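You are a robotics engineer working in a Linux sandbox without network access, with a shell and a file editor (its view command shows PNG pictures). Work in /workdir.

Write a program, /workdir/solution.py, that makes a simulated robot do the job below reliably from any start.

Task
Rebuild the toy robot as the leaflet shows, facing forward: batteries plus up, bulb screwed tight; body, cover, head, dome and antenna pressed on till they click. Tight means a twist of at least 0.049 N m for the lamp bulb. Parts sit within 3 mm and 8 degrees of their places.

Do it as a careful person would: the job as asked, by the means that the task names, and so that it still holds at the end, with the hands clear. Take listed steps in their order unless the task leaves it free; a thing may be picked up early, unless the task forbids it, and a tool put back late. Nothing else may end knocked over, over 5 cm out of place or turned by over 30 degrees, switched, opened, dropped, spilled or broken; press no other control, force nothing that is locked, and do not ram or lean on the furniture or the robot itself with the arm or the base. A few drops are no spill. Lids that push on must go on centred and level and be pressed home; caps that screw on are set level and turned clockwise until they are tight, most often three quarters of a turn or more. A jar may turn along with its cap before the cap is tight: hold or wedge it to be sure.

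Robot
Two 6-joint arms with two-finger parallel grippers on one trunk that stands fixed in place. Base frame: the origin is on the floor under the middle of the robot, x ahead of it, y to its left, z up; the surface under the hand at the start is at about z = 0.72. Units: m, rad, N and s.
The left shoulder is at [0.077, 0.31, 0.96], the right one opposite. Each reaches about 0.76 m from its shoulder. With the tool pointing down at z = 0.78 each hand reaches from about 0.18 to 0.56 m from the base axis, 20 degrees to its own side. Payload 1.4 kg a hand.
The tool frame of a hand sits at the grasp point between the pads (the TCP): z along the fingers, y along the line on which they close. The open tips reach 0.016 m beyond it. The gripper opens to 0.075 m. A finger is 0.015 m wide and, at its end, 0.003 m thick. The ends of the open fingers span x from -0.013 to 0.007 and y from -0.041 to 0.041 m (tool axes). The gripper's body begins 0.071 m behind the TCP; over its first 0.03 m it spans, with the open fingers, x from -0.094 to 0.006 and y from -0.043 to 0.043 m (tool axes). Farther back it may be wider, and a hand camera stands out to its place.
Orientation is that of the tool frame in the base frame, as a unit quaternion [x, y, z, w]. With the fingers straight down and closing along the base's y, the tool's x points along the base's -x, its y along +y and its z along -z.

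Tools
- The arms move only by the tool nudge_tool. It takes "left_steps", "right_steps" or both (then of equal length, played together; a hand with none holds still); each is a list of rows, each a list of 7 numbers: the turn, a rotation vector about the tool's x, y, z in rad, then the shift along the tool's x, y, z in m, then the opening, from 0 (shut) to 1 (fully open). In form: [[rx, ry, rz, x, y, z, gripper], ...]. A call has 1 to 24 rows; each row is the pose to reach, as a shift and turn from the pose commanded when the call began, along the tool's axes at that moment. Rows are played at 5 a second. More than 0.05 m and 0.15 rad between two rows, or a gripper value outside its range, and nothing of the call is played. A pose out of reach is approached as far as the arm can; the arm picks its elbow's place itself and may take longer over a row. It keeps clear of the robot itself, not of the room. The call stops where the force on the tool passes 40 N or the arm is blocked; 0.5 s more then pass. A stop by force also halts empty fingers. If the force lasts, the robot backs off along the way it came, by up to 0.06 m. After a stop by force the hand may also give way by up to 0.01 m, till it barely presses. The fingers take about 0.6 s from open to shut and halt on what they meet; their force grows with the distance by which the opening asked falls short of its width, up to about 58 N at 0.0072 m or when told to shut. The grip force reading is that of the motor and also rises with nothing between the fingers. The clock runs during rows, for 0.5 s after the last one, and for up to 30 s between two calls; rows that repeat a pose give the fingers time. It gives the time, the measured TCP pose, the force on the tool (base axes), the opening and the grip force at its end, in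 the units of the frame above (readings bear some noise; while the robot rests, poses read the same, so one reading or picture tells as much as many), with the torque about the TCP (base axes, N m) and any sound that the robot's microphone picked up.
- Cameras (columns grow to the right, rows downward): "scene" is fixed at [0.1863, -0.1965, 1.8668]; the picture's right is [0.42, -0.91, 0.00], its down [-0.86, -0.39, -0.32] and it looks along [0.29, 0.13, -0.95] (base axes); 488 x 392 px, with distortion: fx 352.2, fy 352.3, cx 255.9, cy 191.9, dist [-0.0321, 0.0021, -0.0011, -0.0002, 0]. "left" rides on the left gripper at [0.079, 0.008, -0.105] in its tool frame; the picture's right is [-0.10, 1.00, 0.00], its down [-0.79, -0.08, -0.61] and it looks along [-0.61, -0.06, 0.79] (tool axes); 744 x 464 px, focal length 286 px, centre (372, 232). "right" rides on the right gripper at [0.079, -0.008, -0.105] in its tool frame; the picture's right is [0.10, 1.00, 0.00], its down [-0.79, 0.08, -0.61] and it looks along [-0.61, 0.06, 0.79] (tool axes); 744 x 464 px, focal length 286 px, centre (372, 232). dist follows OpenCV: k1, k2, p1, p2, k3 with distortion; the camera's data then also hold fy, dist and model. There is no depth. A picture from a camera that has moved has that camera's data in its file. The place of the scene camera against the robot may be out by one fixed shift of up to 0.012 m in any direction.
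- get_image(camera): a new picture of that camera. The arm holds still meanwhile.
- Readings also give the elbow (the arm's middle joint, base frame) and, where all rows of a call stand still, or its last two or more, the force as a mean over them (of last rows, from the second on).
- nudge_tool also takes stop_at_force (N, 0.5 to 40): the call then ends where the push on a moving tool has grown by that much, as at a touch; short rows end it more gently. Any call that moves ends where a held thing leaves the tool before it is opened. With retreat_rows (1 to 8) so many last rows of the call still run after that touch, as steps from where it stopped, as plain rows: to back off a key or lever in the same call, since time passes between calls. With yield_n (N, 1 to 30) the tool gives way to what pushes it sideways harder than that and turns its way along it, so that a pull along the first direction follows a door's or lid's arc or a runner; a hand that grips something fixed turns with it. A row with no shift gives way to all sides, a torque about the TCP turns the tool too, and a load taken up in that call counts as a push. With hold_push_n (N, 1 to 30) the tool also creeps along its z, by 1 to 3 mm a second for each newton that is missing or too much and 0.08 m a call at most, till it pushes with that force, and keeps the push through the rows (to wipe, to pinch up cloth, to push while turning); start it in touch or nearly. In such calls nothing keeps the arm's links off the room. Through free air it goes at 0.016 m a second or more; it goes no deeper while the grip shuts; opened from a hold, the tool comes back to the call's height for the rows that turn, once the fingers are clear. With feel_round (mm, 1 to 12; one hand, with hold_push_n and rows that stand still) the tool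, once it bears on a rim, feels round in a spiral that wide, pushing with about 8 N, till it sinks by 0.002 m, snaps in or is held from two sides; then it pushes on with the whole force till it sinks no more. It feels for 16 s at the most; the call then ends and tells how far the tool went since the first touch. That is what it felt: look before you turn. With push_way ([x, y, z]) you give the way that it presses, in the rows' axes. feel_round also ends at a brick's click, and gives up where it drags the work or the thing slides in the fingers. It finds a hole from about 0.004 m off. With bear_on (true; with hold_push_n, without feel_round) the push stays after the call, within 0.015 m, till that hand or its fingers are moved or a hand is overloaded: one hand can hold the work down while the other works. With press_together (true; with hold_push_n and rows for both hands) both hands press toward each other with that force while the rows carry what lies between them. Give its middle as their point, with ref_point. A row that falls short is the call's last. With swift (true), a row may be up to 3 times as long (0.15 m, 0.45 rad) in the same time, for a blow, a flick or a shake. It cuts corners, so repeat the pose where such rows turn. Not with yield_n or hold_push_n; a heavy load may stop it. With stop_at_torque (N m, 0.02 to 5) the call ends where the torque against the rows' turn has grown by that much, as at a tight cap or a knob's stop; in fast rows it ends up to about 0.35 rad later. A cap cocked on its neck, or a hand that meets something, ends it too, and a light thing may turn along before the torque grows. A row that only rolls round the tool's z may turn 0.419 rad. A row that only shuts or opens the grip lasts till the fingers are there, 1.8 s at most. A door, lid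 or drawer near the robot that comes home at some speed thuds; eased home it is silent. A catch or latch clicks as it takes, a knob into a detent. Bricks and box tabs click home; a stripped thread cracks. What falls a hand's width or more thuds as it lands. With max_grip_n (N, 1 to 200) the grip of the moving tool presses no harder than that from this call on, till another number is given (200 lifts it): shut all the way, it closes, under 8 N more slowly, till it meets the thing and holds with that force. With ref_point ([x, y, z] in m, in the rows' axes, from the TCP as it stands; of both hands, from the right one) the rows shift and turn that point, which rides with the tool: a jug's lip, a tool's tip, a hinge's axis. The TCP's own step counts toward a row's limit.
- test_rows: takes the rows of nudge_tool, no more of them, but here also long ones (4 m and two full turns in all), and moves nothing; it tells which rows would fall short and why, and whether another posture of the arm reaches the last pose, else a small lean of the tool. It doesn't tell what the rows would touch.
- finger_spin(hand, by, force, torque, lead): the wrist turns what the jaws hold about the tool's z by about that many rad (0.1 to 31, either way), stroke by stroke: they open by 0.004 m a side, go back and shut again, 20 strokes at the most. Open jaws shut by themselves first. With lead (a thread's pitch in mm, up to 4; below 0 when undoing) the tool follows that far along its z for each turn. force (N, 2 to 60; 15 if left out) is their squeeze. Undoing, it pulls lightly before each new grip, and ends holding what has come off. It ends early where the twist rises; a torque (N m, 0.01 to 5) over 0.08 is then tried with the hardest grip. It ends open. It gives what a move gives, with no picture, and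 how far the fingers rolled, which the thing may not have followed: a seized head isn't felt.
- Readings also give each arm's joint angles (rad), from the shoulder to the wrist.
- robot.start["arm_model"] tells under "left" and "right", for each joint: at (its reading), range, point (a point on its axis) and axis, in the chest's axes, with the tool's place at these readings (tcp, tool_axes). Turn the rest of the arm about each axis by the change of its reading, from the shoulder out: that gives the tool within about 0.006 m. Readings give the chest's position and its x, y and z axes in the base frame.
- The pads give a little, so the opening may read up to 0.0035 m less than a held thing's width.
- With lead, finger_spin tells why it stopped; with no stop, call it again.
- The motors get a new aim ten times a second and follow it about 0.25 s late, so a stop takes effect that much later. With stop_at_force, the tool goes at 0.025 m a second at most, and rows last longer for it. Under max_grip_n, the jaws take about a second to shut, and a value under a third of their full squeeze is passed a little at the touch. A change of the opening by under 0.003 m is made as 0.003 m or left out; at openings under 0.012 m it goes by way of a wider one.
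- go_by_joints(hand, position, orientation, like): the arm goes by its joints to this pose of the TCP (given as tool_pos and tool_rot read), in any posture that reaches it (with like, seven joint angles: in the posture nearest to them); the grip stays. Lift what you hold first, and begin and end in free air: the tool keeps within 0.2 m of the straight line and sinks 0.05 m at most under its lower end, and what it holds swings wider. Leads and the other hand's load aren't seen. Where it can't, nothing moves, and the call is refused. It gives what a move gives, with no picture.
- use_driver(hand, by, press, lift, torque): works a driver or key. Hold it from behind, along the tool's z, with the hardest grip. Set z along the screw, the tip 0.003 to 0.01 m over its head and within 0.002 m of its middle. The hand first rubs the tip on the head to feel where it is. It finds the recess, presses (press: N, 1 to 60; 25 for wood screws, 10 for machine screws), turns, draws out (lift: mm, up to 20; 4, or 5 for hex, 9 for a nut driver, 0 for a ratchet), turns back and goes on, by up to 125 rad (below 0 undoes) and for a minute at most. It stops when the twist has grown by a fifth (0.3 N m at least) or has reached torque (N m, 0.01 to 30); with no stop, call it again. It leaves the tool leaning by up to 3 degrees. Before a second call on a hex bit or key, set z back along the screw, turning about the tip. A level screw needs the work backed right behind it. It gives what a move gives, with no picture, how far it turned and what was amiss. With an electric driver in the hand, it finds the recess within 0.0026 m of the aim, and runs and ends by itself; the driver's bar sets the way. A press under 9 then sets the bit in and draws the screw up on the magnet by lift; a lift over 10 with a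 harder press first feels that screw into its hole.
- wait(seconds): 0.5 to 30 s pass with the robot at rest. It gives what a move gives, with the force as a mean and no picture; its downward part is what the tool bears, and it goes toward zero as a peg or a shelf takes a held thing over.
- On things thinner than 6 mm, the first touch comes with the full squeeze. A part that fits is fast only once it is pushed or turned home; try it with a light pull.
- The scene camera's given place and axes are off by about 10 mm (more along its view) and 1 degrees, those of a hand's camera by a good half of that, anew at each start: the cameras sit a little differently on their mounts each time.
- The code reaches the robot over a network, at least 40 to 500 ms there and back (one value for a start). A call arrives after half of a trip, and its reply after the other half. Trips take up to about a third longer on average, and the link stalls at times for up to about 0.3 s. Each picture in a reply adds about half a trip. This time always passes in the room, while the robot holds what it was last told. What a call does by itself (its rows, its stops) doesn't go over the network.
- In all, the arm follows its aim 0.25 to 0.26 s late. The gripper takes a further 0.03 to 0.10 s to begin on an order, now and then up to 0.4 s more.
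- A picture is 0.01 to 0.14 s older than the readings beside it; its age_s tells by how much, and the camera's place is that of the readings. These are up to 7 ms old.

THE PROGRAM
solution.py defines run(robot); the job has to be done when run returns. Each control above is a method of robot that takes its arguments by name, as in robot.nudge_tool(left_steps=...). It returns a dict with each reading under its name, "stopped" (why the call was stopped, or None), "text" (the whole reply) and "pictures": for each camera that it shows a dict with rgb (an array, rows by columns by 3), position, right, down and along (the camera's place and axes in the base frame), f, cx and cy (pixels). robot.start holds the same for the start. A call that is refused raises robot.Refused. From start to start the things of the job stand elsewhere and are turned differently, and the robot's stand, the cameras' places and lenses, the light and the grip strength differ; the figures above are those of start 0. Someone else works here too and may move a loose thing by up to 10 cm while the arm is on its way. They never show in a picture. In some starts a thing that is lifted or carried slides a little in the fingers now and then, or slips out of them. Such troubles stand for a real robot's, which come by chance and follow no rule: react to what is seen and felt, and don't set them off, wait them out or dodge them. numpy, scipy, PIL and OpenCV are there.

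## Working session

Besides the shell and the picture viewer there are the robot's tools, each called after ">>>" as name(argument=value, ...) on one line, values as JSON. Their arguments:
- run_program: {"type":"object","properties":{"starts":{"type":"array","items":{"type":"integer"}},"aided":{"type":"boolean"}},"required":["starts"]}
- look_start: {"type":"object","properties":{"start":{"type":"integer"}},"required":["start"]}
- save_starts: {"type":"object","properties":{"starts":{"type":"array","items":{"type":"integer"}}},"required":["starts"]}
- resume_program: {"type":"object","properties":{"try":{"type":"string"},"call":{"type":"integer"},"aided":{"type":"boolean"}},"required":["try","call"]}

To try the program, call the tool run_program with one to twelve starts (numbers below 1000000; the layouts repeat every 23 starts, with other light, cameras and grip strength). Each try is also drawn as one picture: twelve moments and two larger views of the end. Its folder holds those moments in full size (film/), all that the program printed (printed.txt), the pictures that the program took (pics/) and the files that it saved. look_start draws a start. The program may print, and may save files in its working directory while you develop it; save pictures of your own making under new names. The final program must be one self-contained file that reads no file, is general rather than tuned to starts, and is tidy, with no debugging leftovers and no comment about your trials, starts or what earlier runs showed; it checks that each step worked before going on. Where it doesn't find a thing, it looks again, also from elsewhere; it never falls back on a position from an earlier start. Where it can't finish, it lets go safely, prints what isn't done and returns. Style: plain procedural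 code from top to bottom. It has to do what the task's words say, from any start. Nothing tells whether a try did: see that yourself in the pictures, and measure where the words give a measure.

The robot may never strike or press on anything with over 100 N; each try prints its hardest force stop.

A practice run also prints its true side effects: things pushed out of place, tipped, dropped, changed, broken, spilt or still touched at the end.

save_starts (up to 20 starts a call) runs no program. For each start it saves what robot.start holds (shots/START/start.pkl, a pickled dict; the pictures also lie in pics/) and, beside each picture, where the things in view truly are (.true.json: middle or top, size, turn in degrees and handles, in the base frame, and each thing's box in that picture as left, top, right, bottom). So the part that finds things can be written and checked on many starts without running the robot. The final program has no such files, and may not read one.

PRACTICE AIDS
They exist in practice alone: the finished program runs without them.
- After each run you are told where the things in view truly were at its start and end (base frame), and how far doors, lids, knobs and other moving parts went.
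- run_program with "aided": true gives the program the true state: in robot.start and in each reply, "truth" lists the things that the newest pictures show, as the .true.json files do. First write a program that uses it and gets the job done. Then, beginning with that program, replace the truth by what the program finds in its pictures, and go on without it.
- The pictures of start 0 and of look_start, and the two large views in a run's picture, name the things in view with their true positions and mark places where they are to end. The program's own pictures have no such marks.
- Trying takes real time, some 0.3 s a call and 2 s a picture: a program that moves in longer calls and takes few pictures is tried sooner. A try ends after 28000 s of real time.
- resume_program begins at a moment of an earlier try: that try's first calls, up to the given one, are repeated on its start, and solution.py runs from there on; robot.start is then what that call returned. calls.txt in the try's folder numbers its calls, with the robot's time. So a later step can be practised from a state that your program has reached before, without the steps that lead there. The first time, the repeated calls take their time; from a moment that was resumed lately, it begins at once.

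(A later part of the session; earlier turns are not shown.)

```bash
cd /workdir && cat src/g_sight.py src/h_plan.py
```

```text
# ---------------------------------------------------------------- Seeing where things are

UP, X, Y = (0, 0), 0, 1
WAYS = dict(  # how each kind of thing may lie: an axis, and the degrees by which it is turned about that
    rack=[UP], tray=[UP], base=[UP], body=[(X, 90), (Y, 90), (Y, -90), UP, (X, -90)], cover=[UP],
    head=[UP, (X, 90), (X, -90), (Y, 90), (Y, -90), (X, 180)], arm=[UP, (X, 90), (X, -90)], panel=[UP, (X, 90), (X, -90)],
    leg=[UP, (X, 90), (Y, 90)], battery=[UP, (X, 90)], dome=[UP, (X, 90), (X, 137), (X, 180)], bulb=[UP, (X, 90)], antenna=[(X, 90)])
TELLS = [  # a colour that gives a kind away, the least and most of it that shows (square mm), and the score that a fit must reach
    ('base', 'teal', 2500, 12000, 0.62), ('body', 'red', 1500, 10000, 0.62), ('cover', 'teal', 1500, 9000, 0.6), ('head', 'red', 25, 800, 0.61),
    ('arm', 'red', 50, 900, 0.63), ('panel', 'cream', 400, 3500, 0.55), ('leg', 'stripe', 50, 1200, 0.65), ('battery', 'green', 80, 800, 0.65),
    ('dome', 'red', 60, 330, 0.62), ('dome', 'glass', 500, 2500, 0.63), ('bulb', 'orange', 70, 450, 0.5), ('antenna', 'red', 40, 220, 0.56)]
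BERTHS = [  # where a kind is kept on its foam (mm)
    ('cover', 'rack', (-30, -3, 16)), ('arm', 'rack', (-75, 65, 21)), ('arm', 'rack', (30, 65, 21)), ('panel', 'tray', (52, -65, 3.5))]
ROUND = ('battery', 'bulb', 'dome', 'antenna')
FOUND, SURE = 0.62, 0.75


def lying(kind, way):
    """The pose of a thing that lies in this way on the ground, with its middle over the origin."""
    R, model = turn(way[0], way[1] * DEG), model_of(kind)
    return shift(-np.r_[apply(R, model['middle'])[:2], apply(R, model['corners'])[:, 2].min()]) @ R


def headings(kind, way, step):
    whole = step if kind in ROUND and way[1] % 180 == 0 else 180 if kind == 'leg' else 360
    return turn(2, np.arange(0, whole, step) * DEG)


@functools.cache
def lookalikes(kind):
    """The turns of a thing that change its looks only in details."""
    cube = [pose(R, np.zeros(3)) for R in np.round(Rotation.create_group('O').as_matrix())]
    turns = dict(head=cube, body=[R for R in cube if R[1, 1]], leg=[turn(2, np.pi / 2)], battery=[turn(0, np.pi)],
                 bulb=[turn(0, np.pi)], rack=[], tray=[], dome=[], antenna=[]).get(kind, [turn(2, np.pi)])
    centre = shift(dict(head=(0, 0, 0.02), body=(0, 0, 0.035), arm=(0.021, 0, 0)).get(kind, model_of(kind)['middle'] * [0, 0, 1]))
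    return [centre @ R @ inv(centre) for R in turns if angle_of(R) > 0.1]


def evidence(found):
    return (found['score'] - 0.4) * found['shown']


def weigh_rivals(view, name, found, others, rivals):
    """Tries a fit's lookalikes, given as pairs of turn and lag. Gives the best fit and, if that is the same, the rivals still in the race."""
    prior = adjoint(shift(shape(name)['middle'])) @ spread(4, 4) @ adjoint(shift(-shape(name)['middle']))
    fits = [fit(view, shape(name), found['pose'] @ S, prior, others) for S in [np.eye(4)] + [S for S, _ in rivals]]
    lags = [lag + evidence(fits[0]) - evidence(other) for (_, lag), other in zip(rivals, fits[1:])]
    if min(lags, default=0) < -1:
        return fits[1 + np.argmin(lags)], None
    return found, [(S, lag) for (S, _), lag in zip(rivals, lags) if lag < 5 + 0.15 * evidence(fits[0])]


def screens_for(eye, name, point, radius):
    """The grippers and the things that may hide a ball from a camera's pose."""
    screens = [(gripper_screens(round(arms[hand]['width'] / MM)), inv(where(hand)) @ eye, 1 * MM) for hand in SIDE]
    ray = point - eye[:3, 3]
    for other in known():
        to = middle_of(other) - eye[:3, 3]
        nearest = np.clip(to @ ray / (ray @ ray), 0, 1) * ray
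        if other != name and np.linalg.norm(to - nearest) < radius + shape(other)['radius']:
            screens.append((shape(other)['screens'], inv(where(other)) @ eye, -0.7 * MM))
    return screens


def believe(view, model, T, J, found, coarseness=0.25):
    """Hands a fit to the filter. However many edges it rests on, it is good only to a part of a pixel."""
    point = apply(found['pose'], model['middle'])
    pixel, ray = coarseness * point[2] / view['f'], unit(apply(inv(found['pose']), np.zeros(3)) - model['middle'])
    A = adjoint(shift(model['middle']))
    floor = np.diag([model['radius'] ** -2] * 3 + [1.0] * 3)
    floor[3:, 3:] += np.outer(ray, ray) * (point[2] / model['radius']) ** 2
    soften = np.linalg.inv(np.eye(6) + found['information'] @ A @ floor @ A.T * pixel ** 2) * ramp(found['score'], 0.3, 0.8) ** 2
    learn(J, soften @ found['information'], soften @ (found['pull'] + found['information'] @ untwist(inv(T) @ found['pose'])))


def fit_near(view, model, T, prior, others):
    """Fits a model that is expected at T, sliding it into place first where that is in doubt."""
    A = adjoint(shift(-model['middle']))
    about = A @ prior @ A.T
    scale = view['f'] / apply(T, model['middle'])[2]
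    aside = scale * np.sqrt(np.trace((T[:3, :3] @ about[3:, 3:] @ T[:3, :3].T)[:2, :2]))
    turned = scale * model['radius'] * np.sqrt(np.trace(about[:3, :3]) / 6)
    starts = [T] * int(aside < 4) + [start for _, start in slide(view, model, T, 3 * aside + 4, others, 2) if aside > 1.5]
    widths = [width for width in (6, 4) if width < 2 * turned] + [2.5, 1.4, 0.8]
    return max((fit(view, model, start, prior, others, T, widths) for start in starts or [T]), key=lambda found: found['score'])


def sight(view, hand, name):
    """Corrects a thing's place by a picture. Gives how well it showed, or None if too little of it is in view."""
    model, frame = shape(name), frames[name]
    T, J = relative(hand + ' camera', name)
    if apply(T, model['middle'])[2] < 0.04:
        return None
    others = screens_for(where(hand + ' camera'), name, middle_of(name), model['radius'])
    shown = outline(view, model, T, others)[2].sum()
    if shown < 9 or shown < 0.25 * outline(view | dict(centre=view['size'] * 5, size=view['size'] * 10), model, T)[2].sum():
        return None
    prior = J @ now['P'] @ J.T + spread(0.1, 0.1)
    found = fit_near(view, model, T, prior, others)
    if found['score'] < SURE:
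        moved = spread_about(where(name), model['middle'], 5, 5)
        second = fit_near(view, model, T, prior + moved, others)
        if second['score'] > max(FOUND, found['score'] + 0.07) and second['shown'] > 0.7 * shown:
            found = second
            loosen(name, moved)
    frame['misses'] = (frame['misses'] + 1) * (found['score'] < 0.45)
    frame['trust'] = 0 if frame['misses'] else max(frame['trust'], quality(found))
    if frame['misses']:
        return found['score']
    if frame.get('rivals') and frame['on'] == 'room':
        found, frame['rivals'] = weigh_rivals(view, name, found, others, frame['rivals'])
        if frame['rivals'] is None:
            adopt(view, hand, name, found)
            return found['score']
    believe(view, model, T, J, found)
    rest_on_ground(name)
    return found['score']


def ground_under(points):
    """The height of the table or of the foam under each point."""
    height = np.full(len(points), TABLE)
    for foam in set(FOAMS) & set(frames):
        height[(np.abs(apply(inv(where(foam)), points)[:, :2]) < [0.1, 0.095]).all(1)] = TABLE + 0.016
    return height


def rest_on_ground(name):
    """Once a thing is seen to lie flat on the table or on foam, tells the filter that it does so exactly."""
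    frame, kind, T = frames[name], kind_of(name), where(name)
    if frame['on'] != 'room' or frame.get('resting'):
        return
    middle, corners = middle_of(name), apply(T, shape(name)['corners'])
    ground = np.full(1, TABLE) if name in FOAMS else ground_under(corners + 0.004 * unit(corners - middle))
    for way in WAYS[kind]:
        flat = lying(kind, way)
        up = flat[2, :3] if kind not in ROUND else np.r_[np.linalg.norm(flat[2, :2]) * unit(T[2, :2]), flat[2, 2]]
        tilt = np.cross(T[:3, :3] @ up, [0, 0, 1])
        height = ground[0] + apply(flat, shape(name)['middle'])[2]
        sunk = ground[0] > TABLE and way == UP and kind in ('battery', 'panel', 'bulb', 'arm')
        if np.ptp(ground) == 0 and not sunk and T[2, :3] @ up > np.cos(8 * DEG) and abs(height - middle[2]) < (0.03 if name in FOAMS else 0.008):
            wanted = shift([*middle[:2], height]) @ twist([*tilt, 0, 0, 0]) @ shift(-middle) @ T
            slack = 3 if kind in ROUND and way != UP else 0.15
            assume('room', name, wanted, shape(name)['middle'], [slack, slack, 1e3], [1e4, 1e4, 0.4])
            frame['resting'] = True


def ray_point(view, eye, pixel, height):
    """Where a pixel's ray meets a height, and at what depth."""
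    ray = eye[:3, :3] @ np.r_[(pixel - view['centre']) / view['f'], 1]
    depth = (height - eye[2, 3]) / min(ray[2], -1e-6)
    return eye[:3, 3] + depth * ray, depth


def loose_patches(view, hand, colour, least, most):
    """The pixels in the middle of those patches of a colour on the table that no known thing accounts for."""
    eye, mask = where(hand + ' camera'), (view['colours'][COLOURS.index(colour)] > 128).astype(np.uint8)
    plain = colour in ('stripe', 'glass')
    covers = [(gripper_screens(round(arms[h]['width'] / MM)), where(h)) for h in SIDE if plain or h == hand]
    covers += [(shape(name)['screens'], where(name)) for name in known() if not frames[name]['misses']
               and (colour == 'glass' if name in FOAMS else plain or COLOURS.index(colour) in shape(name)['skin'][:, 6])]
    covers += [(shape('shop')['screens'], now['shop'])] if 'shop' in now else []
    for screens, T in covers:
        for corners in screens['corners']:
            corners = apply(inv(eye) @ T, corners)
            if corners[:, 2].min() > 0.01:
                ring = cv2.convexHull(np.round(project(view, corners)).astype(np.int32))
                cv2.polylines(cv2.fillConvexPoly(mask, ring, 0), [ring], True, 0, 7)
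    mask = cv2.morphologyEx(mask, cv2.MORPH_OPEN if colour == 'glass' else cv2.MORPH_CLOSE, np.ones((5, 5), np.uint8))
    _, _, boxes, pixels = cv2.connectedComponentsWithStats(mask)
    patches = []
    for area, pixel in sorted(zip(boxes[1:, 4], pixels[1:]), key=lambda patch: -patch[0])[:40]:
        point, depth = ray_point(view, eye, pixel, TABLE + 0.025)
        area *= (depth / view['f'] / MM) ** 2 * depth / np.linalg.norm(point - eye[:3, 3])
        if least < area < most and 0.24 < point[0] < 0.78 and abs(point[1]) < 0.68 and depth < 0.45:
            patches.append(pixel)
    return patches[:5]


def search(view, hand, name, colour, pixel, least):
    """The best fit of a thing, lying in any of its ways, that puts one of its colours on a pixel; None if none is good."""
    kind, model, eye = kind_of(name), shape(name), where(hand + ' camera')
    point, depth = ray_point(view, eye, pixel, TABLE + 0.025)
    others = screens_for(eye, name, point, 1.5 * model['radius'])
    size = model['radius'] * view['f'] / depth
    telling, tries = model['skin'][model['skin'][:, 6] == COLOURS.index(colour)], []
    for way in WAYS[kind]:
        for T in rise(TABLE + 0.008 * (kind != 'base')) @ headings(kind, way, 15) @ lying(kind, way):
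            facing = np.maximum(telling[:, 3:6] @ T[:3, :3].T @ unit(eye[:3, 3] - point), 0) + 1e-6
            spot = apply(T, facing @ telling[:, :3] / facing.sum())
            tries += slide(view, model, inv(eye) @ shift(ray_point(view, eye, pixel, spot[2])[0] - spot) @ T, 0.55 * size + 4, others[:2])
    tries = sorted(tries, key=lambda pair: -pair[0])[:5]
    tries += [(1, inv(eye) @ where(foam) @ shift(np.multiply(berth, MM))) for kept, foam, berth in BERTHS if kept == kind and foam in frames]
    fits, centre = [], shift(model['middle'])
    for score, T in tries:
        for step in (14 * DEG, 14 * DEG, 7 * DEG) * (kind in ('head', 'body', 'dome')):
            turns = [T @ centre @ turn(axis, s * step) @ inv(centre) for axis in range(3) for s in BOTH]
            score, T = max([(score, T)] + [pair for U in turns for pair in slide(view, model, U, 6, others[:2])], key=lambda pair: pair[0])
        prior = spread_about(eye @ T, model['middle'], 8, 12)
        found = fit(view, model, T, prior, others, None, [w for w in (6, 4) if w < size / 10] + [2.5, 2, 1.4, 0.8])
        points, colours, _ = skin_points(view, model, found['pose'], others, None)
        off = np.linalg.norm(project(view, apply(found['pose'], points[colours == COLOURS.index(colour)])) - pixel, axis=1)
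        fits += [found] * int(off.min(initial=1e3) < 0.45 * size and quality(found) > least)
    return max(fits, key=evidence, default=None)


def quality(found):
    return found['score'] * found['shown'] / (found['shown'] + 3)


def adopt(view, hand, name, found):
    """Takes a thing that a search has found into the filter."""
    eye, rivals = where(hand + ' camera'), [(S, 0) for S in lookalikes(kind_of(name))]
    others = screens_for(eye, name, apply(eye @ found['pose'], shape(name)['middle']), shape(name)['radius'])
    found, left = weigh_rivals(view, name, found, others, rivals)
    enter(name, 'room', eye @ found['pose'], spread_about(eye @ found['pose'], shape(name)['middle'], 15, 40))
    frames[name].update(rivals=rivals if left is None else left, trust=quality(found))
    believe(view, shape(name), *relative(hand + ' camera', name), found)
    rest_on_ground(name)
    if name == 'rack':
        now.setdefault('shop', where(name))


def spot_things(view, hand):
    """Searches a picture for all that is missing, the large things first."""
    for kind, colour, least, most, score in TELLS:
        names = [name for name in PARTS if kind_of(name) == kind and (name not in frames or frames[name]['on'] == 'room')]
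        for pixel in loose_patches(view, hand, colour, least, most) if names else []:
            name = min(names, key=trust_in)
            found = trust_in(name) < 0.72 and search(view, hand, name, colour, pixel, max(score, trust_in(name) + 0.02))
            if found:
                adopt(view, hand, name, found)
        for name, foam, berth in [(name, foam, berth) for kept, foam, berth in BERTHS for name in names if kept == kind]:
            if not trust_in(foam) and trust_in(name) and where(name)[2, 2] > 0.9:
                eye, T = where(hand + ' camera'), where(name) @ shift(np.multiply(berth, -MM))
                others = screens_for(eye, foam, T[:3, 3], shape(foam)['radius'])
                found = fit_near(view, shape(foam), inv(eye) @ T, spread_about(T, np.multiply(berth, MM), 4, 6), others)
                if found['score'] > 0.7 and found['shown'] > 35:
                    adopt(view, hand, foam, found)
                    frames[name]['pose'] = where(foam) @ shift(np.multiply(berth, MM))
                    disturb(name, 4, 6)
                    sight(view, hand, name)


def trust_in(name):
    """How well a thing has shown at best; nought if it has not been found, or was not where it should have shown."""
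    return frames[name]['trust'] if name in frames else 0


def take_view(hand):
    picture = now['robot'].get_image(camera=hand)['pictures'][hand]
    gain = wood_balance(picture['rgb'])
    arms[hand]['gain'] = arms[hand]['gain'] if gain is None else gain
    return make_view(picture, arms[hand]['gain'])


def look(hand, names=None):
    """Takes a picture and corrects these things' places by it, or all places, searching it also for what is missing."""
    view = take_view(hand)
    scores = {name: sight(view, hand, name) or 0.0 for name in names or known() if name in frames}
    if names is None:
        spot_things(view, hand)
    return scores


def sight_fingers(view, hand):
    """Finds from the fingers in its picture how a camera sits on its hand."""
    model = finger_model(arms[hand]['width'] / MM)
    T, J = relative(hand + ' camera', hand)
    prior = J @ now['P'] @ J.T + spread(0.1, 0.1)
    starts = [pair for depth in np.arange(-15, 16, 5) * MM for pair in slide(view, model, rise(depth) @ T, 70)]
    fits = [fit(view, model, start, prior, (), T, (4, 2.5, 1.4, 0.8)) for start in [T] + [s for _, s in sorted(starts, key=lambda pair: -pair[0])[:3]]]
    found = max(fits, key=lambda f: f['edges'])
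    if found['edges'] > 0.6:
        believe(view, model, T, J, found, 1.0)
    return found['edges'] > 0.6


def aim_camera(hand, points, distance, tilt, across=None, beside=()):
    """Takes a camera to where it sees these points from about this far and this many degrees off the vertical.

    It looks across a given way if it can, and keeps clear of the other arm at the joint angles beside it.
    """
    target = points.mean(0)
    grid = np.meshgrid(np.arange(-180, 180, 15), np.arange(10, 81, 10), np.arange(-90, 91, 22.5), np.array([0.88, 1, 1.15, 1.35, 1.6]) * distance)
    azimuth, slope, roll, far = (values.ravel() for values in grid)
    gaze = shift(target) @ turn(2, azimuth * DEG) @ turn(1, np.pi - slope * DEG) @ turn(2, (roll + 90) * DEG) @ rise(-far)
    eyes = gaze @ turn(0, -23 * DEG)
    q = joints_for(hand, eyes @ inv(frames[hand + ' camera']['pose']))
    cost = 0.7 * travel_of(q, arms[hand]['q']) + ((slope - tilt) / 35) ** 2 + 2 * np.abs(np.log(far / distance)) + (roll / 200) ** 2
    cost += 0 if across is None else 2 * (gaze[:, :3, 2] @ unit(across)) ** 2
    order = np.flatnonzero(leeway(q) > 0.08)
    order, choices = order[np.argsort(cost[order])], []
    for batch in np.split(order, range(60, len(order), 60)):
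        clear = gap_at(hand, q[batch], False) if len(batch) else []
        for other in beside:
            clear = np.minimum(clear, gap_to_arm(OTHER[hand], other, np.concatenate([placed(tool_at(hand, q[batch]), hand_balls(hand)), arm_balls(hand, q[batch])], 1)))
        for k in batch[np.greater(clear, 0.018)][:20]:
            unseen = np.zeros(len(points), bool)
            for screens, eye, _ in screens_for(eyes[k], None, target, 0.03):
                if len(beside) or screens is not gripper_screens(round(arms[hand]['width'] / MM)):
                    unseen |= hidden(screens, eye[:3, 3], apply(eye @ inv(eyes[k]), points), -1.5 * MM)
            choices.append((cost[k] + 2.5 * unseen.mean(), k))
        if len(choices) >= 20:
            break
    for _, k in sorted(choices)[:4]:
        try:
            return go(hand, q[k])
        except RuntimeError as trouble:
            print(f'Trying another viewpoint: {trouble}.')
    raise RuntimeError(f'the {hand} camera has no view of the place')


def calibrate_camera(hand):
    """Shows the camera its own fingers, at two openings, against the bare table."""
    for place in ([0.31, 0.43, 0.87], [0.29, 0.33, 0.87], [0.33, 0.5, 0.87]):
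        go(hand, backward(hand, shift(np.multiply(place, [1, SIDE[hand], 1])) @ DOWN))
        seen = []
        for opening in (75, 30):
            set_jaws(hand, opening * MM)
            seen.append(sight_fingers(take_view(hand), hand))
        set_jaws(hand, 75 * MM)
        if all(seen):
            return
    raise RuntimeError(f'the {hand} camera does not show its fingers')


def lookouts(hand, swings):
    """Joint angles from which a camera sees the middle, the far and the near part of the table, at these swings of the arm."""
    poses = []
    for out, height, lean in ((0.45, 0.90, 18), (0.53, 0.89, 32), (0.33, 0.91, 6)):
        poses += [shift(shoulder(hand) * [1, 1, 0]) @ turn(2, swing * DEG) @ shift([out, 0, height]) @ turn(1, -lean * DEG) @ DOWN for swing in swings]
        swings = swings[::-1]
    return joints_for(hand, np.array(poses))


# ---------------------------------------------------------------- Choosing grips, and stops on the table to change them

Z = 2
WORK = shift([0.32, -0.04, TABLE]) @ turn(2, -135 * DEG)  # where both hands reach the whole toy
STEPS = [  # the leaflet: a kind of part, what it goes on, its place there (mm) and its turn (degrees)
    ('base', 'room', (0, 0, 0), 0), ('leg', 'base', (20, 0, 30), 0), ('leg', 'base', (-20, 0, 30), 0), ('body', 'base', (0, 0, 80), 0),
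    ('battery', 'body', (18, 4.3, 20), 0), ('battery', 'body', (-18, 4.3, 20), 0), ('panel', 'body', (0, -21, 9), 0),
    ('cover', 'body', (0, 0, 70), 0), ('arm', 'cover', (51, 0, -44), 0), ('arm', 'cover', (-51, 0, -44), 180),
    ('head', 'cover', (0, 0, 20), 0), ('bulb', 'head', (0, 0, 32), 0), ('dome', 'head', (0, 0, 40), 0), ('antenna', 'dome', (0, 0, 31), 0)]
ENTRY = dict(base=0, leg=64, body=14, battery=50, panel=61, cover=5, arm=12, head=10, bulb=8, dome=3, antenna=8)  # mm over the seat: first touch
LET_GO = dict(leg=(0, 12, 24, 36), battery=(12, 20, 28), panel=(12, 20, 28))  # mm over the seat, for parts that slide home by themselves
CLICKS = ('body', 'cover', 'head', 'dome', 'antenna')
GRIPS = dict(  # the axis along which the jaws close, the width, a cost, and points for the pads' middle (mm)
    base=[(X, 48, 0, [(0, 0, 76)]), (X, 8, 0.7, [(20, 0, 76), (-20, 0, 76)]), (Y, 8, 1.5, [(20, 0, 76), (-20, 0, 76)])],
    leg=[(X, 26, 0, [(0, 0, 25), (0, 0, 37)]), (Y, 30, 0, [(0, 0, 25), (0, 0, 37)]), (Z, 50, 0.5, [(0, 0, 25)])],
    body=[(Y, 52.3, 0, [(x, 0, z) for x in (-30, 30) for z in (35, 52)]), (Z, 70, 0.5, [(0, 8, 35)])],
    battery=[(X, 14.2, 0, [(0, 0, 38)]), (X, 14.2, 0.2, [(0, 0, 26)])],
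    panel=[(Y, 4, 0, [(0, 0, 52)]), (X, 50, 0.6, [(0, 0, 50), (0, 0, 32)])],
    cover=[(Y, 52, 0, [(0, 0, 12)]), (X, 12, 0.6, [(0, 0, 25)]), (Y, 12, 0.6, [(0, 0, 25)]), (Y, 24, 2, [(-51, 0, 12), (51, 0, 12)])],
    arm=[(Y, 18, 0, [(8, 0, 70), (20, 0, 70)]), (X, 40, 0.4, [(10, 0, 70)]), (Y, 14.8, 0.6, [(21, 0, 50)])],
    head=[(Y, 44, 0, [(0, 0, 22)]), (X, 56, 0.5, [(0, 0, 21.3)])],
    bulb=[(X, 14.6, 0, [(0, 0, 18)]), (Z, 29, 1, [(0, 0, 14.5)])],
    dome=[(X, 40, 0, [(0, 0, 14)]), (X, 14, 0.3, [(0, 0, 35)])],
    antenna=[(X, 10.6, 0, [(0, 0, 13.5)]), (X, 3.4, 1, [(0, 0, 28)]), (Z, 48, 2, [(0, 0, 24)])])
PADS = [(-1, 2, 0), (-1, 9, 0.2), (-1, 11.5, 0.5), (3, 12, 0.8), (-4.5, 12, 0.8)]  # where that point lies on the pads (x, z), and a cost
SLIM = ('leg', 'battery', 'panel', 'cover', 'arm', 'bulb', 'antenna')  # kinds that may be held at the very tips
RESTS = dict(  # the ways in which a kind may be put down
    base=[UP], leg=[UP, (X, 90), (Y, 90)], body=[UP, (Y, 90), (Y, -90), (X, 90)], battery=[UP], panel=[], cover=[UP], arm=[(X, 90), (X, -90)],
    head=[UP, (X, 90), (X, -90), (X, 180)], bulb=[(X, 90)], dome=[UP, (X, 90)], antenna=[(X, 90)])
SPOTS = [(0.33, 0.13), (0.33, -0.21), (0.31, 0.27), (0.31, -0.33), (0.41, 0.24), (0.40, -0.27), (0.36, 0.42), (0.33, -0.44), (0.41, 0.08)]
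BACK, LIFT, PICK = 0.035, 0.03, 2.5


def seat_of(step):
    """A step's place in the frame of what it goes on."""
    kind, _, place, angle = step
    return WORK if kind == 'base' else shift(np.multiply(place, MM)) @ turn(2, angle * DEG)


def hover_of(kind):
    """Where a part waits, in the frame of its seat."""
    return shift([0.008 * (kind == 'arm'), 0, ENTRY[kind] * MM + dict(dome=0.03, base=0.02).get(kind, 0.012)])


def symmetries(kind):
    """The turns that leave a thing the same."""
    if kind == 'leg':
        return np.array([rise(0.025) @ turn(0, a) @ turn(2, b) @ rise(-0.025) for a in (0, np.pi) for b in (0, np.pi)])
    return turn(2, np.arange(0, 360, 15 if kind in ROUND else 360) * DEG)


def opening_for(width):
    return min(width + 7 * MM, 75 * MM)


@functools.cache
def grips_of(kind):
    """The poses of the tool on a thing, in its frame, and their widths and costs."""
    grips = []
    for axis, width, cost, points in GRIPS[kind]:
        closing = [turn(2, -np.pi / 2), np.eye(4), turn(0, np.pi / 2)][axis]
        for point, flip, (x, z, more) in itertools.product(points, (0, np.pi), PADS[:5 if kind in SLIM else 2]):
            tools = shift(np.multiply(point, MM)) @ closing @ turn(1, np.arange(48) * 7.5 * DEG) @ turn(2, flip) @ shift([-x * MM, 0, -z * MM])
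            gaps = [gap_to(model_of(kind), np.eye(4), placed(tools @ rise(-back), gripper_balls(round(opening))))
                    for back, opening in ((0, width + 3), (0.012, opening_for(width * MM) / MM), (0.025, opening_for(width * MM) / MM))]
            grips += [(T, width * MM, cost + more) for T in tools[np.min(gaps, 0) > 0.3 * MM]]
    return [np.array(column) for column in zip(*grips)]


def costs_at(name, places, grips, widths, moves):
    """For each place (a set of equal poses of the thing), hand and grip: the cost of holding it there, and the best of the poses.

    The hand must be free to draw back, and to make the given moves in the room's frame.
    """
    cost = np.full(places.shape[:2] + (2, len(grips)), np.inf, np.float32)
    for k, poses in enumerate(places):
        tools = poses[:, None] @ grips
        lean = np.arccos(np.clip(-tools[..., 2, 2], -1, 1))
        low = (tools[..., 2, :] @ np.array([[0.084, 0, -0.11, 1], [-0.08, 0, -0.077, 1]]).T).min(-1) < TABLE + 0.018
        index = np.argwhere(~low & (lean < 96 * DEG))
        tools, lean = tools[tuple(index.T)], lean[tuple(index.T)]
        for h, hand in enumerate(SIDE):
            some = np.flatnonzero(leeway(backward(hand, tools)) > -0.02)
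            stages = np.stack([tools[some], tools[some] @ rise(-BACK)] + [move @ tools[some] for move in moves], 1)
            q = joints_for(hand, stages)
            room = leeway(q).min(1)
            for width in np.unique(widths[index[some[room > 0.05], 1]]):
                few = np.flatnonzero((room > 0.05) & (widths[index[some, 1]] == width))
                balls = gripper_balls(round(opening_for(width) / MM))
                gap = gap_to_room(np.concatenate([placed(stages[few, 0], balls), arm_balls(hand, q[few, 0])], 1), [name])
                few, gap = few[gap > 1 * MM], gap[gap > 1 * MM]
                if len(few):
                    gap = np.minimum(gap, gap_to_room(placed(stages[few, 1:], balls[::2]), [name]).min(1) - 1 * MM)
                    pose_index, grip_index = index[some[few]].T
                    cost[k, pose_index, h, grip_index] = np.where(gap > 1 * MM, 0, np.inf) + 0.6 * (lean[some[few]] / (45 * DEG)) ** 2 \
                        + 1.5 * ramp(gap, 7 * MM, 1 * MM) ** 2 + ramp(room[few], 0.25, 0.05) ** 2
    return cost.min(1), cost.argmin(1)


def rests_for(name, most):
    """Sets of equal poses in which a thing could be put down on the free part of the table."""
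    kind, places = kind_of(name), []
    reach = np.hypot(*np.ptp(shape(name)['corners'], axis=0)[[0, 2]]) / 2
    spots = [(x, y) for x, y in SPOTS if gap_to_room(np.array([[x + a, y + b, TABLE + 0.021, 0] for a in (-reach, 0, reach) for b in (-reach, 0, reach)]),
             [name]) > 0.02 and np.hypot(x - WORK[0, 3], y - WORK[1, 3]) > 0.1 + reach]
    for (x, y), way in itertools.product(spots[:most], RESTS[kind]):
        equal = symmetries(kind) if way == UP or kind not in ROUND else np.array([np.eye(4)] * 23 + [turn(2, np.pi)])
        places += [shift([x, y, TABLE]) @ heading @ lying(kind, way) @ equal for heading in headings(kind, way, 22.5)]
    return np.array(places)


def plan(name, step, chance):
    """The next move toward a step's seat (with no step: out of the way), or None if there is none.

    It gives the cost, the hand, the grip and its width, and the pose in which to leave the thing: either on the table or over its seat.
    """
    kind, holder = kind_of(name), frames[name]['on']
    grips, widths, extra = grips_of(kind)
    extra = extra + chance.random((2, len(grips))) * frames[name].get('failures', 0)
    if holder in SIDE:
        grips, widths = np.r_[grips, [inv(frames[name]['pose'])]], np.r_[widths, frames[name]['width']]
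        extra = np.c_[extra, [np.inf, np.inf]]
        start, turned = np.full(extra.shape, np.inf), np.zeros(extra.shape, int)
        start[list(SIDE).index(holder), -1] = 0
    else:
        start, turned = (a[0] for a in costs_at(name, (where(name) @ symmetries(kind))[None], grips, widths, [rise(LIFT)]))
        start = start + extra
    if start.min() == np.inf:
        return None
    value, targets = np.full(start.shape, np.inf), np.zeros(start.shape + (4, 4))
    if step:
        seat, heights = where(step[1]) @ seat_of(step), np.multiply(LET_GO.get(kind, [0]), MM)
        for height in heights:
            places = seat @ rise(height) @ symmetries(kind)
            cost, best = (a[0] for a in costs_at(name, places[None], grips, widths, [seat @ hover_of(kind) @ rise(-height) @ inv(seat)]))
            cost = cost + 20 * height + 1.2 * (kind in CLICKS) * ((places[best] @ grips)[..., 2, 2] > -np.cos(32 * DEG))
            targets[cost < value], value = places[best][cost < value], np.minimum(cost, value)
    direct = value
    places = rests_for(name, 5) if (start + value).min() > PICK + 2 else []
    if len(places):
        cost, best = costs_at(name, places, grips, widths, [rise(LIFT)])
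        onward = np.zeros(len(places))
        for _ in range(3 if step else 0):
            onward = PICK + (cost + extra + value).min((1, 2))
            value = np.minimum(value, (cost + onward[:, None, None]).min(0))
        via = cost + onward[:, None, None]
        value, stop = np.minimum(direct, via.min(0)), via.argmin(0)
        targets[value < direct] = places[stop, np.take_along_axis(best, stop[None], 0)[0]][value < direct]
    h, g = np.unravel_index(np.argmin(start + value), start.shape)
    if start[h, g] + value[h, g] < np.inf:
        return dict(cost=start[h, g] + value[h, g], hand=list(SIDE)[h], grip=grips[g], width=widths[g], turn=symmetries(kind)[turned[h, g]],
                    target=targets[h, g], last=value[h, g] == direct[h, g])
```

```bash
cd /workdir && cat src/i_skills.py src/j_run.py; cat dev/mk.sh dev/harness.py 2>/dev/null
```

```text
# ---------------------------------------------------------------- Picking up, putting down and putting in

SQUEEZE = dict(base=45, body=40, cover=40, head=40, bulb=15, dome=20, antenna=25)  # N; 25 for the rest
TIPS = np.array([-1, 0, 12]) * MM


def nearer_hand(point):
    return 'left' if point[1] > 0.0 else 'right'


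def doubt_of(name, frame='room'):
    """How far (m) a thing's outer points may be from where they are thought to be."""
    A = adjoint(shift(-shape(name)['middle'])) @ relative(frame, name)[1]
    variance = np.diag(A @ now['P'] @ A.T)
    return np.sqrt(variance[3:].sum() + variance[:2 if kind_of(name) in ROUND else 3].sum() * shape(name)['radius'] ** 2)


def landmarks(name):
    return apply(where(name), shape(name)['middle'] + 1.1 * (thing_balls(name)[:60:4, :3] - shape(name)['middle']))


def inspect(name):
    """Looks at a loose thing from close by, and from a second side if that leaves a doubt. Tells whether it was there."""
    hand, across = nearer_hand(middle_of(name)), None
    for _ in range(3):
        aim_camera(hand, landmarks(name), 0.125 + shape(name)['radius'], 40, across)
        look(hand)
        if trust_in(name) < FOUND:
            return False
        if not frames[name].get('rivals') and doubt_of(name, hand) < 2.5 * MM and trust_in(name) > 0.7:
            break
        across = (middle_of(name) - where(hand + ' camera')[:3, 3]) * [1, 1, 0]
    return True


def widest_opening(name, tool, width):
    """As wide an opening as there is room for round a thing."""
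    for opening in np.minimum(width + np.array([18, 12]) * MM, 75 * MM):
        balls = placed(np.array([tool, tool @ rise(-0.015)]), gripper_balls(round(opening / MM)))
        balls[..., 2] = np.maximum(balls[..., 2], TABLE + 0.006 + balls[..., 3])
        if gap_to_room(balls, [name]).min() > 2.5 * MM:
            return opening
    return opening_for(width)


def watch(hand, name):
    """Looks at a thing that the hand is about to grip, and at its neighbours. It must be where it was."""
    before = where(name)
    near = [other for other in known() if other != name and np.linalg.norm(middle_of(other) - middle_of(name)) < 0.13]
    if look(hand, [name] + near)[name] and frames[name]['misses']:
        raise RuntimeError(f'the {kind_of(name)} is not where it was')
    moved = np.linalg.norm(apply(before, shape(name)['corners']) - apply(where(name), shape(name)['corners']), axis=1).max()
    if moved > 0.012:
        raise RuntimeError(f'the {kind_of(name)} has moved')


def surround(name, hand, grip, width):
    """Gets the open jaws round a thing."""
    opening = widest_opening(name, where(name) @ grip, width)
    go(hand, joints_for(hand, where(name) @ grip @ rise(-BACK)), opening)
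    watch(hand, name)
    backs = np.arange(0, BACK, 0.003)
    beside = gap_to(shape(name), np.eye(4), placed(grip @ rise(-backs), gripper_balls(max(0, round(width / MM) - 6)))) < 2 * MM
    slack = (opening - width) / 2 / MM
    before = grip @ rise(-backs[beside].max(initial=0) - 0.004)
    bring(hand, where(name) @ before, TIPS, 3, 0.45 * slack, 2)
    if slack < 5:
        watch(hand, name)
        bring(hand, where(name) @ before, TIPS, 2.5, 1.2, 3)
    glide(hand, where(name) @ grip, 0.004)
    if np.linalg.norm(miss_of(hand, where(name) @ grip, TIPS)[3:]) > 0.007:
        raise RuntimeError(f'the fingers did not get round the {kind_of(name)}')
    bring(hand, where(name) @ grip, TIPS, 4, [2, 2, 1.2 if kind_of(name) in SLIM else 2.5], 2)


def take_hold(name, hand, grip, width):
    """Shuts the jaws on a thing."""
    surround(name, hand, grip, width)
    opening = arms[hand]['opening']
    set_jaws(hand, 0, max_grip_n=SQUEEZE.get(kind_of(name), 25))
    if not -4.5 * MM < arms[hand]['width'] - width < 2.5 * MM:
        set_jaws(hand, opening)
        disturb(name, 15, 6)
        raise RuntimeError(f'the jaws did not shut squarely on the {kind_of(name)}')
    disturb(name, 3, 1.5)
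    move_onto(hand, name)
    frames[name].update(width=arms[hand]['width'], resting=False, rivals=None)
    assume(hand, name, inv(grip), apply(grip, TIPS), [1, 1e3, 1.5], [1e3, 0.3, 1e3])


def check_hold(name):
    """Measures afresh how a thing sits in the jaws, for it may have slid."""
    hand = frames[name]['on']
    if arms[hand]['width'] < frames[name]['width'] - 3 * MM:
        raise RuntimeError(f'the {kind_of(name)} has slipped from the jaws')
    A = adjoint(inv(frames[name]['pose']) @ shift(TIPS))
    loosen(name, A @ spread([0.2, 1.5, 0.3], [0.7, 0.05, 0.7]) @ A.T)
    return look(hand, [name])[name]


def pick(name, move):
    relabel(name, move['turn'])
    hand = move['hand']
    take_hold(name, hand, move['grip'], move['width'])
    glide(hand, rise(LIFT) @ where(hand), 0.005)
    check_hold(name)


def let_go(name, parent='room'):
    """Opens the jaws and draws the hand back."""
    hand = frames[name]['on']
    move_onto(parent, name)
    relax(hand)
    set_jaws(hand, min(widest_opening(name, where(hand), frames[name]['width'] + 1 * MM), frames[name]['width'] + 13 * MM))
    disturb(name, 3, 1.5)
    draw_back(hand)


def draw_back(hand):
    """Takes the hand back along its fingers, or as near to that as it can go."""
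    tool = where(hand)
    for T in (tool @ rise(-BACK), rise(0.015) @ tool @ rise(-0.02), rise(LIFT) @ tool):
        if leeway(joints_for(hand, T)) > 0:
            return glide(hand, T, 0.006)


def put_down(name, target):
    hand = frames[name]['on']
    go(hand, joints_for(hand, rise(0.022) @ target @ inv(frames[name]['pose'])))
    check_hold(name)
    glide(hand, rise(-0.002) @ target @ inv(frames[name]['pose']), 0.004)
    let_go(name)
    look(hand)


def foot_of(kind):
    """The point of a part that meets its seat first."""
    return np.array([0, 0, 0.064 - ENTRY['arm'] * MM if kind == 'arm' else 0])


def off_seat(name, step):
    """The turn (rad) and the shift of its foot (m) by which a part is off its seat, in the seat's axes."""
    T, foot = inv(seat_of(step)) @ relative(step[1], name)[0], foot_of(step[0])
    return np.r_[untwist(T)[:3], apply(T, foot) - foot]


def look_at_toy(name, step):
    """Both cameras look at a part and at what it goes on."""
    for hand in SIDE:
        look(hand, [other for other in known() if 'step' in frames[other] and kind_of(other) in ('base', 'body', 'cover', 'head', step[1])] + [name])


def line_up(name, step, height, aside=(0, 0)):
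    """Brings a part just over its seat, where a dip of the shoulder will lead it in."""
    hand, kind = frames[name]['on'], step[0]
    point = apply(frames[name]['pose'], foot_of(kind))
    slant = point_rates(hand, point)[3:, 1]
    over = slant / slant[2] * height + [*aside, ENTRY[kind] * MM]
    fine = 0.7 if kind in ('leg', 'body', 'head') or height > 3 * MM else 0.25
    bring(hand, shift(over) @ where(step[1]) @ seat_of(step) @ inv(frames[name]['pose']), point,
          [1.3, 1.3, 6 if kind in ROUND else 0.6 if kind in ('panel', 'cover') else 1.2], [fine, fine, 1.2])


def lead_in(name, step):
    """Gets a part's foot into its seat, trying round about if it lands on the rim."""
    hand, entry = frames[name]['on'], ENTRY[step[0]] * MM
    depth = min(entry, 5 * MM)
    line_up(name, step, 4 * MM)
    look_at_toy(name, step)
    for aside in np.array([(0, 0), (0, 0), (1, 0), (-1, 0), (0, 1), (0, -1), (1, 1), (-1, -1), (1, -1), (-1, 1)]) * 0.5 * MM:
        line_up(name, step, 2.2 * MM, aside)
        point = apply(frames[name]['pose'], foot_of(step[0]))
        dip(hand, point, off_seat(name, step)[5] - entry + depth + 1 * MM)
        look_at_toy(name, step)
        if off_seat(name, step)[5] < entry - 0.4 * depth:
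            return
        dip(hand, point, -2.2 * MM)
    raise RuntimeError(f'the {step[0]} does not go in')


def press_home(hand, point):
    """Presses harder and harder till there is a click."""
    clicks = now['clicks']
    for force in (6, 10, 14, 18, 22, 26, 30):
        if now['clicks'] == clicks:
            press(hand, point, force)
    relax(hand)


def put_in(name, step, target):
    hand, kind, seat = frames[name]['on'], step[0], where(step[1]) @ seat_of(step)
    height = apply(inv(seat) @ target, shape(name)['middle'])[2] - shape(name)['middle'][2]
    relabel(name, inv(target) @ seat @ rise(height))
    tools = np.array([seat @ hover_of(kind), seat @ rise(height)]) @ inv(frames[name]['pose'])
    go(hand, joints_for(hand, tools[0]))
    check_hold(name)
    mouth = apply(seat, foot_of(kind)) + [0, 0, ENTRY[kind] * MM]
    ring = mouth + [(x, y, z) for x, y in ((0.012, 0), (-0.012, 0), (0, 0.012), (0, -0.012)) for z in (0.002, 0.014)]
    beside = joints_for(hand, np.array([*tools, tools[1] @ rise(-BACK)]))
    aim_camera(OTHER[hand], ring, 0.14, 60, (mouth - where(hand + ' camera')[:3, 3]) * [1, 1, 0], beside)
    look_at_toy(name, step)
    now['clicks'] = 0
    lead_in(name, step)
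    glide(hand, where(step[1]) @ seat_of(step) @ rise(height - 1 * MM) @ inv(frames[name]['pose']), 0.003)
    if kind in CLICKS and not now['clicks'] and where(hand)[2, 2] < -np.cos(32 * DEG):
        press_home(hand, apply(frames[name]['pose'], foot_of(kind)))
    look_at_toy(name, step)
    let_go(name, step[1])
    frames[name]['step'] = step
    if height > 1 * MM:
        frames[name]['pose'] = seat_of(step)
        disturb(name, 1, [0.5, 0.5, 3])
    look_at_toy(name, step)


def easiest(name, grips, width, moves, extra=0):
    """The hand and the grip, of those given, that suit a thing best where it stands."""
    cost = costs_at(name, where(name)[None, None], grips, np.full(len(grips), width), moves)[0][0] + extra
    if cost.min() == np.inf:
        raise RuntimeError(f'no hand can get at the {kind_of(name)}')
    h, g = np.unravel_index(cost.argmin(), cost.shape)
    return list(SIDE)[h], grips[g]


def press_on_top(name, step):
    """Presses a part home with the tips of the shut fingers."""
    tips, leans = np.array([-0.6, 0, 15]) * MM, np.array([0, 7, -7, 14, -14, 22, -22]) * DEG
    grips = rise(shape(name)['corners'][:, 2].max() if step[0] not in ('body', 'head') else dict(body=0.07, head=0.04)[step[0]]) \
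        @ turn(2, np.arange(0, 360, 15) * DEG)[:, None] @ turn(1, np.pi + leans) @ shift(-tips)
    hand, grip = easiest(name, grips.reshape(-1, 4, 4), -7 * MM, [rise(0.015)], np.tile(5 * np.abs(leans), 24))
    go(hand, joints_for(hand, rise(0.015) @ where(name) @ grip), 0)
    watch(hand, name)
    bring(hand, rise(0.004) @ where(name) @ grip, tips, 3, [0.8, 0.8, 1.5])
    dip(hand, tips, 7 * MM)
    press_home(hand, tips)
    glide(hand, rise(0.025) @ where(hand), 0.005)
    disturb(name, 1, [0.5, 0.5, 2])
    look_at_toy(name, step)


def screw_tight(name, step):
    """Turns the bulb clockwise till the twist rises."""
    rolls = [where(name) @ turn(2, angle) @ inv(where(name)) for angle in (-0.7, 0.7)]
    hand, grip = easiest(name, rise(0.0295) @ turn(2, np.arange(0, 360, 15) * DEG) @ DOWN, 14.6 * MM, rolls)
    surround(name, hand, grip, 14.6 * MM)
    for _ in range(3):
        take_in(now['robot'].finger_spin(hand=hand, by=12, force=12, torque=0.07, lead=1.0))
        arms[hand]['opening'] = arms[hand]['width']
        ease(hand)
        disturb(name, 1, [0.5, 0.5, 2])
        look_at_toy(name, step)
        if 'twist' in now['reply']['text']:
            break
    draw_back(hand)


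# ---------------------------------------------------------------- The job

def survey():
    for hand, swings in (('left', [0, -24]), ('right', [-15, 12])):
        for q in lookouts(hand, swings):
            go(hand, q, 75 * MM)
            look(hand)
        go(hand, home(hand))


def loose(kind):
    return [name for name in known() if kind_of(name) == kind and 'step' not in frames[name]]


def locate(kind):
    """A loose part of a kind that has just been seen from close by."""
    for _ in range(3):
        for name in sorted(loose(kind), key=lambda name: (-('stop' in frames[name]), middle_of(name)[0])):
            if frames[name]['on'] in SIDE or inspect(name):
                return name
        survey()
    raise RuntimeError(f'no {kind} is to be seen')


def recover():
    """After a mishap: forgets what has left the jaws, and backs empty hands off."""
    for hand in SIDE:
        for name in riding(hand):
            if arms[hand]['width'] < frames[name]['width'] - 3 * MM:
                move_onto('room', name)
                frames[name].update(trust=0, misses=1)
        if gap_at(hand, arms[hand]['q']) < 0.008:
            if riding(hand):
                glide(hand, rise(LIFT) @ where(hand), 0.005)
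            else:
                draw_back(hand)


def do_step(step, chance):
    kind = step[0]
    for _ in range(4):
        try:
            name = locate(kind)
            if frames[name]['on'] not in SIDE:
                move = plan(name, step, chance)
                if move is None:
                    raise RuntimeError(f'the {kind} cannot be gripped as it lies')
                pick(name, move)
            move = plan(name, step, chance) or plan(name, None, chance)
            if move is None:
                raise RuntimeError(f'the {kind} cannot be put anywhere')
            if kind == 'base' or not move['last']:
                put_down(name, move['target'])
                frames[name]['stop'] = True
            else:
                put_in(name, step, move['target'])
            if move['last']:
                frames[name]['step'] = step
                if kind in CLICKS and not now['clicks']:
                    press_on_top(name, step)
                if kind == 'bulb':
                    screw_tight(name, step)
                return True
        except (RuntimeError, now['robot'].Refused) as trouble:
            print(f'Trying again: {trouble}.')
            recover()
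    return False


def run(robot):
    begin(robot)
    for hand in SIDE:
        calibrate_camera(hand)
    survey()
    chance = np.random.default_rng(0)
    for step in STEPS:
        if not do_step(step, chance):
            break
# usage: mk.sh FIRST LAST [state file]   -> dev solution.py (frozen copy of the code)
cd /workdir; python build.py; n=$(date +%H%M%S); mkdir -p dev/frozen; cat dev/full.py dev/tools.py dev/harness.py $EXTRA > dev/frozen/$n.py
echo "FIRST,LAST,RESUME=$1,$2,'$3'
exec(compile(open('/workdir/dev/frozen/$n.py').read(),'/workdir/dev/frozen/$n.py','exec'))" > solution.py
python -m py_compile dev/frozen/$n.py
"""dev harness: logging, checkpoints, overlays.  exec'd after full.py and tools.py.  FIRST/LAST step, RESUME=(folder, step) set before."""
import traceback,builtins,resource
LOG=open('log.txt','w',buffering=1);REC=[];CALLS=[0];TRUTH={};LASTPIC={};DEPTH=[0]
def log(*a): builtins.print(f"[{CALLS[0]} {now['reply'].get('t',0):.0f}s]"+' '*DEPTH[0],*a,file=LOG)
def print(*a): log('PRINT',*a)
def fm(v): return '['+' '.join('%.1f'%x for x in np.r_[np.array(v[:3])/DEG,np.array(v[3:])/MM])+']'
def lean(T): return np.degrees(np.arccos(np.clip(-T[2,2],-1,1)))
class Proxy:
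    def __init__(s,robot): s.robot=robot;s.Refused=robot.Refused;s.start=robot.start
    def __getattr__(s,n):
        def f(**k):
            before={h:(arms[h]['aim'].copy(),arms[h]['q'].copy(),arms[h]['bias'].copy()) for h in arms}
            try: r=getattr(s.robot,n)(**k)
            except s.Refused as e: log('REFUSED',n,e);raise
            CALLS[0]+=1
            if n=='get_image':
                LASTPIC[k['camera']]=r['pictures'][k['camera']]['rgb']
                TRUTH['now']=truth_list(r.get('truth'))
            REC.append((CALLS[0],n,k,{a:b for a,b in r.items() if a not in('pictures','text')},before,WHO[-1]))
            keys=('t:','left_','right_','chest','left joints','right joints')
            extra=[l for l in r['text'].split('\n') if l.strip() and not l.startswith(keys)]
            if extra and n!='get_image': log('TEXT',n,' / '.join(extra)[:400])
            return r
        return f
WHO=['']
def wrap(fname,after=None,before=None):
    f=globals()[fname]
    def g(*a,**k):
        if before: log(fname,before(*a,**k))
        WHO.append(fname);DEPTH[0]+=bool(before)
        try: r=f(*a,**k)
        finally: WHO.pop();DEPTH[0]-=bool(before)
        if after: log(fname+':',after(r,*a,**k))
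        return r
    globals()[fname]=g
def vs_truth(n):
    c=[t for t in TRUTH.get('now',[]) if t[0]==kind_of(n)]
    if not c or n not in frames: return ''
    t=min(c,key=lambda t:np.linalg.norm(t[1]-middle_of(n)));y,tl=yaw_tilt(where(n))
    return f"est {np.round(middle_of(n)*1e3).astype(int).tolist()} y{y:.0f} t{tl:.0f} true {np.round(t[1]*1e3).astype(int).tolist()} y{t[2]:.0f} t{t[3]:.0f}"
_take_view=take_view;LASTVIEW={}
def take_view(h):
    v=_take_view(h);LASTVIEW[h]=dict(f=v['f'],centre=v['centre'],size=v['size']);return v
SNAP={}
def snap(r,h,names=None):
    SNAP[CALLS[0]]=(h,LASTVIEW[h],{n:where(n) for n in known()+['left','right','left camera','right camera']},{x:arms[x]['width'] for x in SIDE},r)
    return f"{h[0]} "+' '.join(f'{n}={v:.2f}' for n,v in r.items() if v)
wrap('look',snap)
wrap('adopt',lambda r,v,h,n,f:f"{n} q{quality(f):.2f} rivals {len(frames[n]['rivals'])} {vs_truth(n)}")
wrap('inspect',lambda r,n:f"{n} {r} doubt {doubt_of(n)*1e3:.1f} rivals {len(frames[n].get('rivals') or [])} {vs_truth(n)}",lambda n:n)
wrap('plan',lambda r,n,*a:r and f"{n} cost {r['cost']:.1f} {r['hand']} w{r['width']*1e3:.0f} lean {lean(where(n)@r['turn']@r['grip']):.0f}>{lean(r['target']@r['grip']):.0f} last {r['last']} to {np.round(r['target'][:3,3],3)} pad {np.round(r['grip'][:3,3]*1e3)}")
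wrap('take_hold',lambda r,n,h,g,w:f"width {arms[h]['width']*1e3:.1f}/{w*1e3:.1f} force {now['reply'][h+'_finger_force']} off {fm(untwist(frames[n]['pose']@g))}",lambda n,*a:n)
_check_hold=check_hold
def check_hold(n):
    T=frames[n]['pose'];r=_check_hold(n);log('check_hold',n,'%.2f'%r,'moved',fm(untwist(shift(-TIPS)@frames[n]['pose']@inv(T)@shift(TIPS))),'w%.1f'%(arms[frames[n]['on']]['width']*1e3),vs_truth(n));return r
wrap('glide',lambda r,h,T,*a,**k:fm(miss_of(h,T,TIPS))+f" F{now['reply'][h+'_ft_force']}")
_bring=bring
def bring(h,T,p,*a):
    m=miss_of(h,T,p);n=CALLS[0];WHO.append('bring');DEPTH[0]+=1
    try: _bring(h,T,p,*a)
    finally: WHO.pop();DEPTH[0]-=1
    if CALLS[0]>n: log('bring',CALLS[0]-n,fm(m),'>',fm(miss_of(h,T,p)))
wrap('inch')
wrap('go');wrap('aim_camera',lambda r,h,p,*a,**k:f"{h} dist {np.linalg.norm(where(h+' camera')[:3,3]-p.mean(0)):.3f} tilt {np.degrees(np.arccos(unit(where(h+' camera')[:3,3]-p.mean(0))[2])):.0f}")
wrap('look_at_toy',lambda r,n,s:f"off {fm(off_seat(n,s))} doubt {doubt_of(n,s[1])*1e3:.2f}")
wrap('dip',lambda r,h,p,d:f"{d*1e3:.1f} z {apply(where(h),p)[2]*1e3:.1f} F{now['reply'][h+'_ft_force']}")
wrap('press',lambda r,h,p,f:f"{f} at {np.round(apply(where(h),p)*1e3,1)} lean {lean(where(h)):.1f} F{now['reply'][h+'_ft_force']}")
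for _n in ('put_down','put_in','let_go'): wrap(_n,lambda r,n,*a:vs_truth(n),lambda n,*a:n)
for _n in ('survey','recover','lead_in','press_on_top','screw_tight'): wrap(_n,None,lambda *a:'')
def save(tag):
    pickle.dump((CALLS[0],{k:v for k,v in now.items() if k not in('robot','reply')},arms,frames,errors),open(f'state_{tag}.pkl','wb'))
def restore(robot,path):
    CALLS[0],n,a,f,e=pickle.load(open(path,'rb'));now.clear();now.update(n,robot=robot,reply=robot.start);arms.update(a);frames.clear();frames.update(f);errors.update(e)
class Enough(Exception): pass
_do_step=do_step;SUMMARY=[]
def do_step(step,*a):
    i=STEPS.index(step)
    if i<FIRST: return True
    if i>LAST: raise Enough
    save(i);log('======== STEP',i,step);c=CALLS[0];t=now['reply']['t'] if 't' in now['reply'] else 0
    r=_do_step(step,*a);SUMMARY.append(f"{step[0][:3]}{'' if r else '!'}{CALLS[0]-c}");save(i+1)
    return r
_run=run
def run(robot):
    global begin,calibrate_camera,survey
    try:
        if RESUME:
            keep=survey
            def once(): globals()['survey']=keep
            begin=lambda r:restore(r,RESUME.replace('*',os.getcwd().split('start')[-1]));calibrate_camera=lambda h:None;survey=once
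        _run(Proxy(robot))
    except Enough: pass
    except Exception: log(traceback.format_exc());builtins.print(traceback.format_exc()[-300:])
    finally:
        pickle.dump((REC,SNAP),open('rec.pkl','wb'))
        builtins.print(*SUMMARY,'cpu%.0f'%time.process_time(),'mem%d'%(resource.getrusage(0).ru_maxrss/1e3))
```

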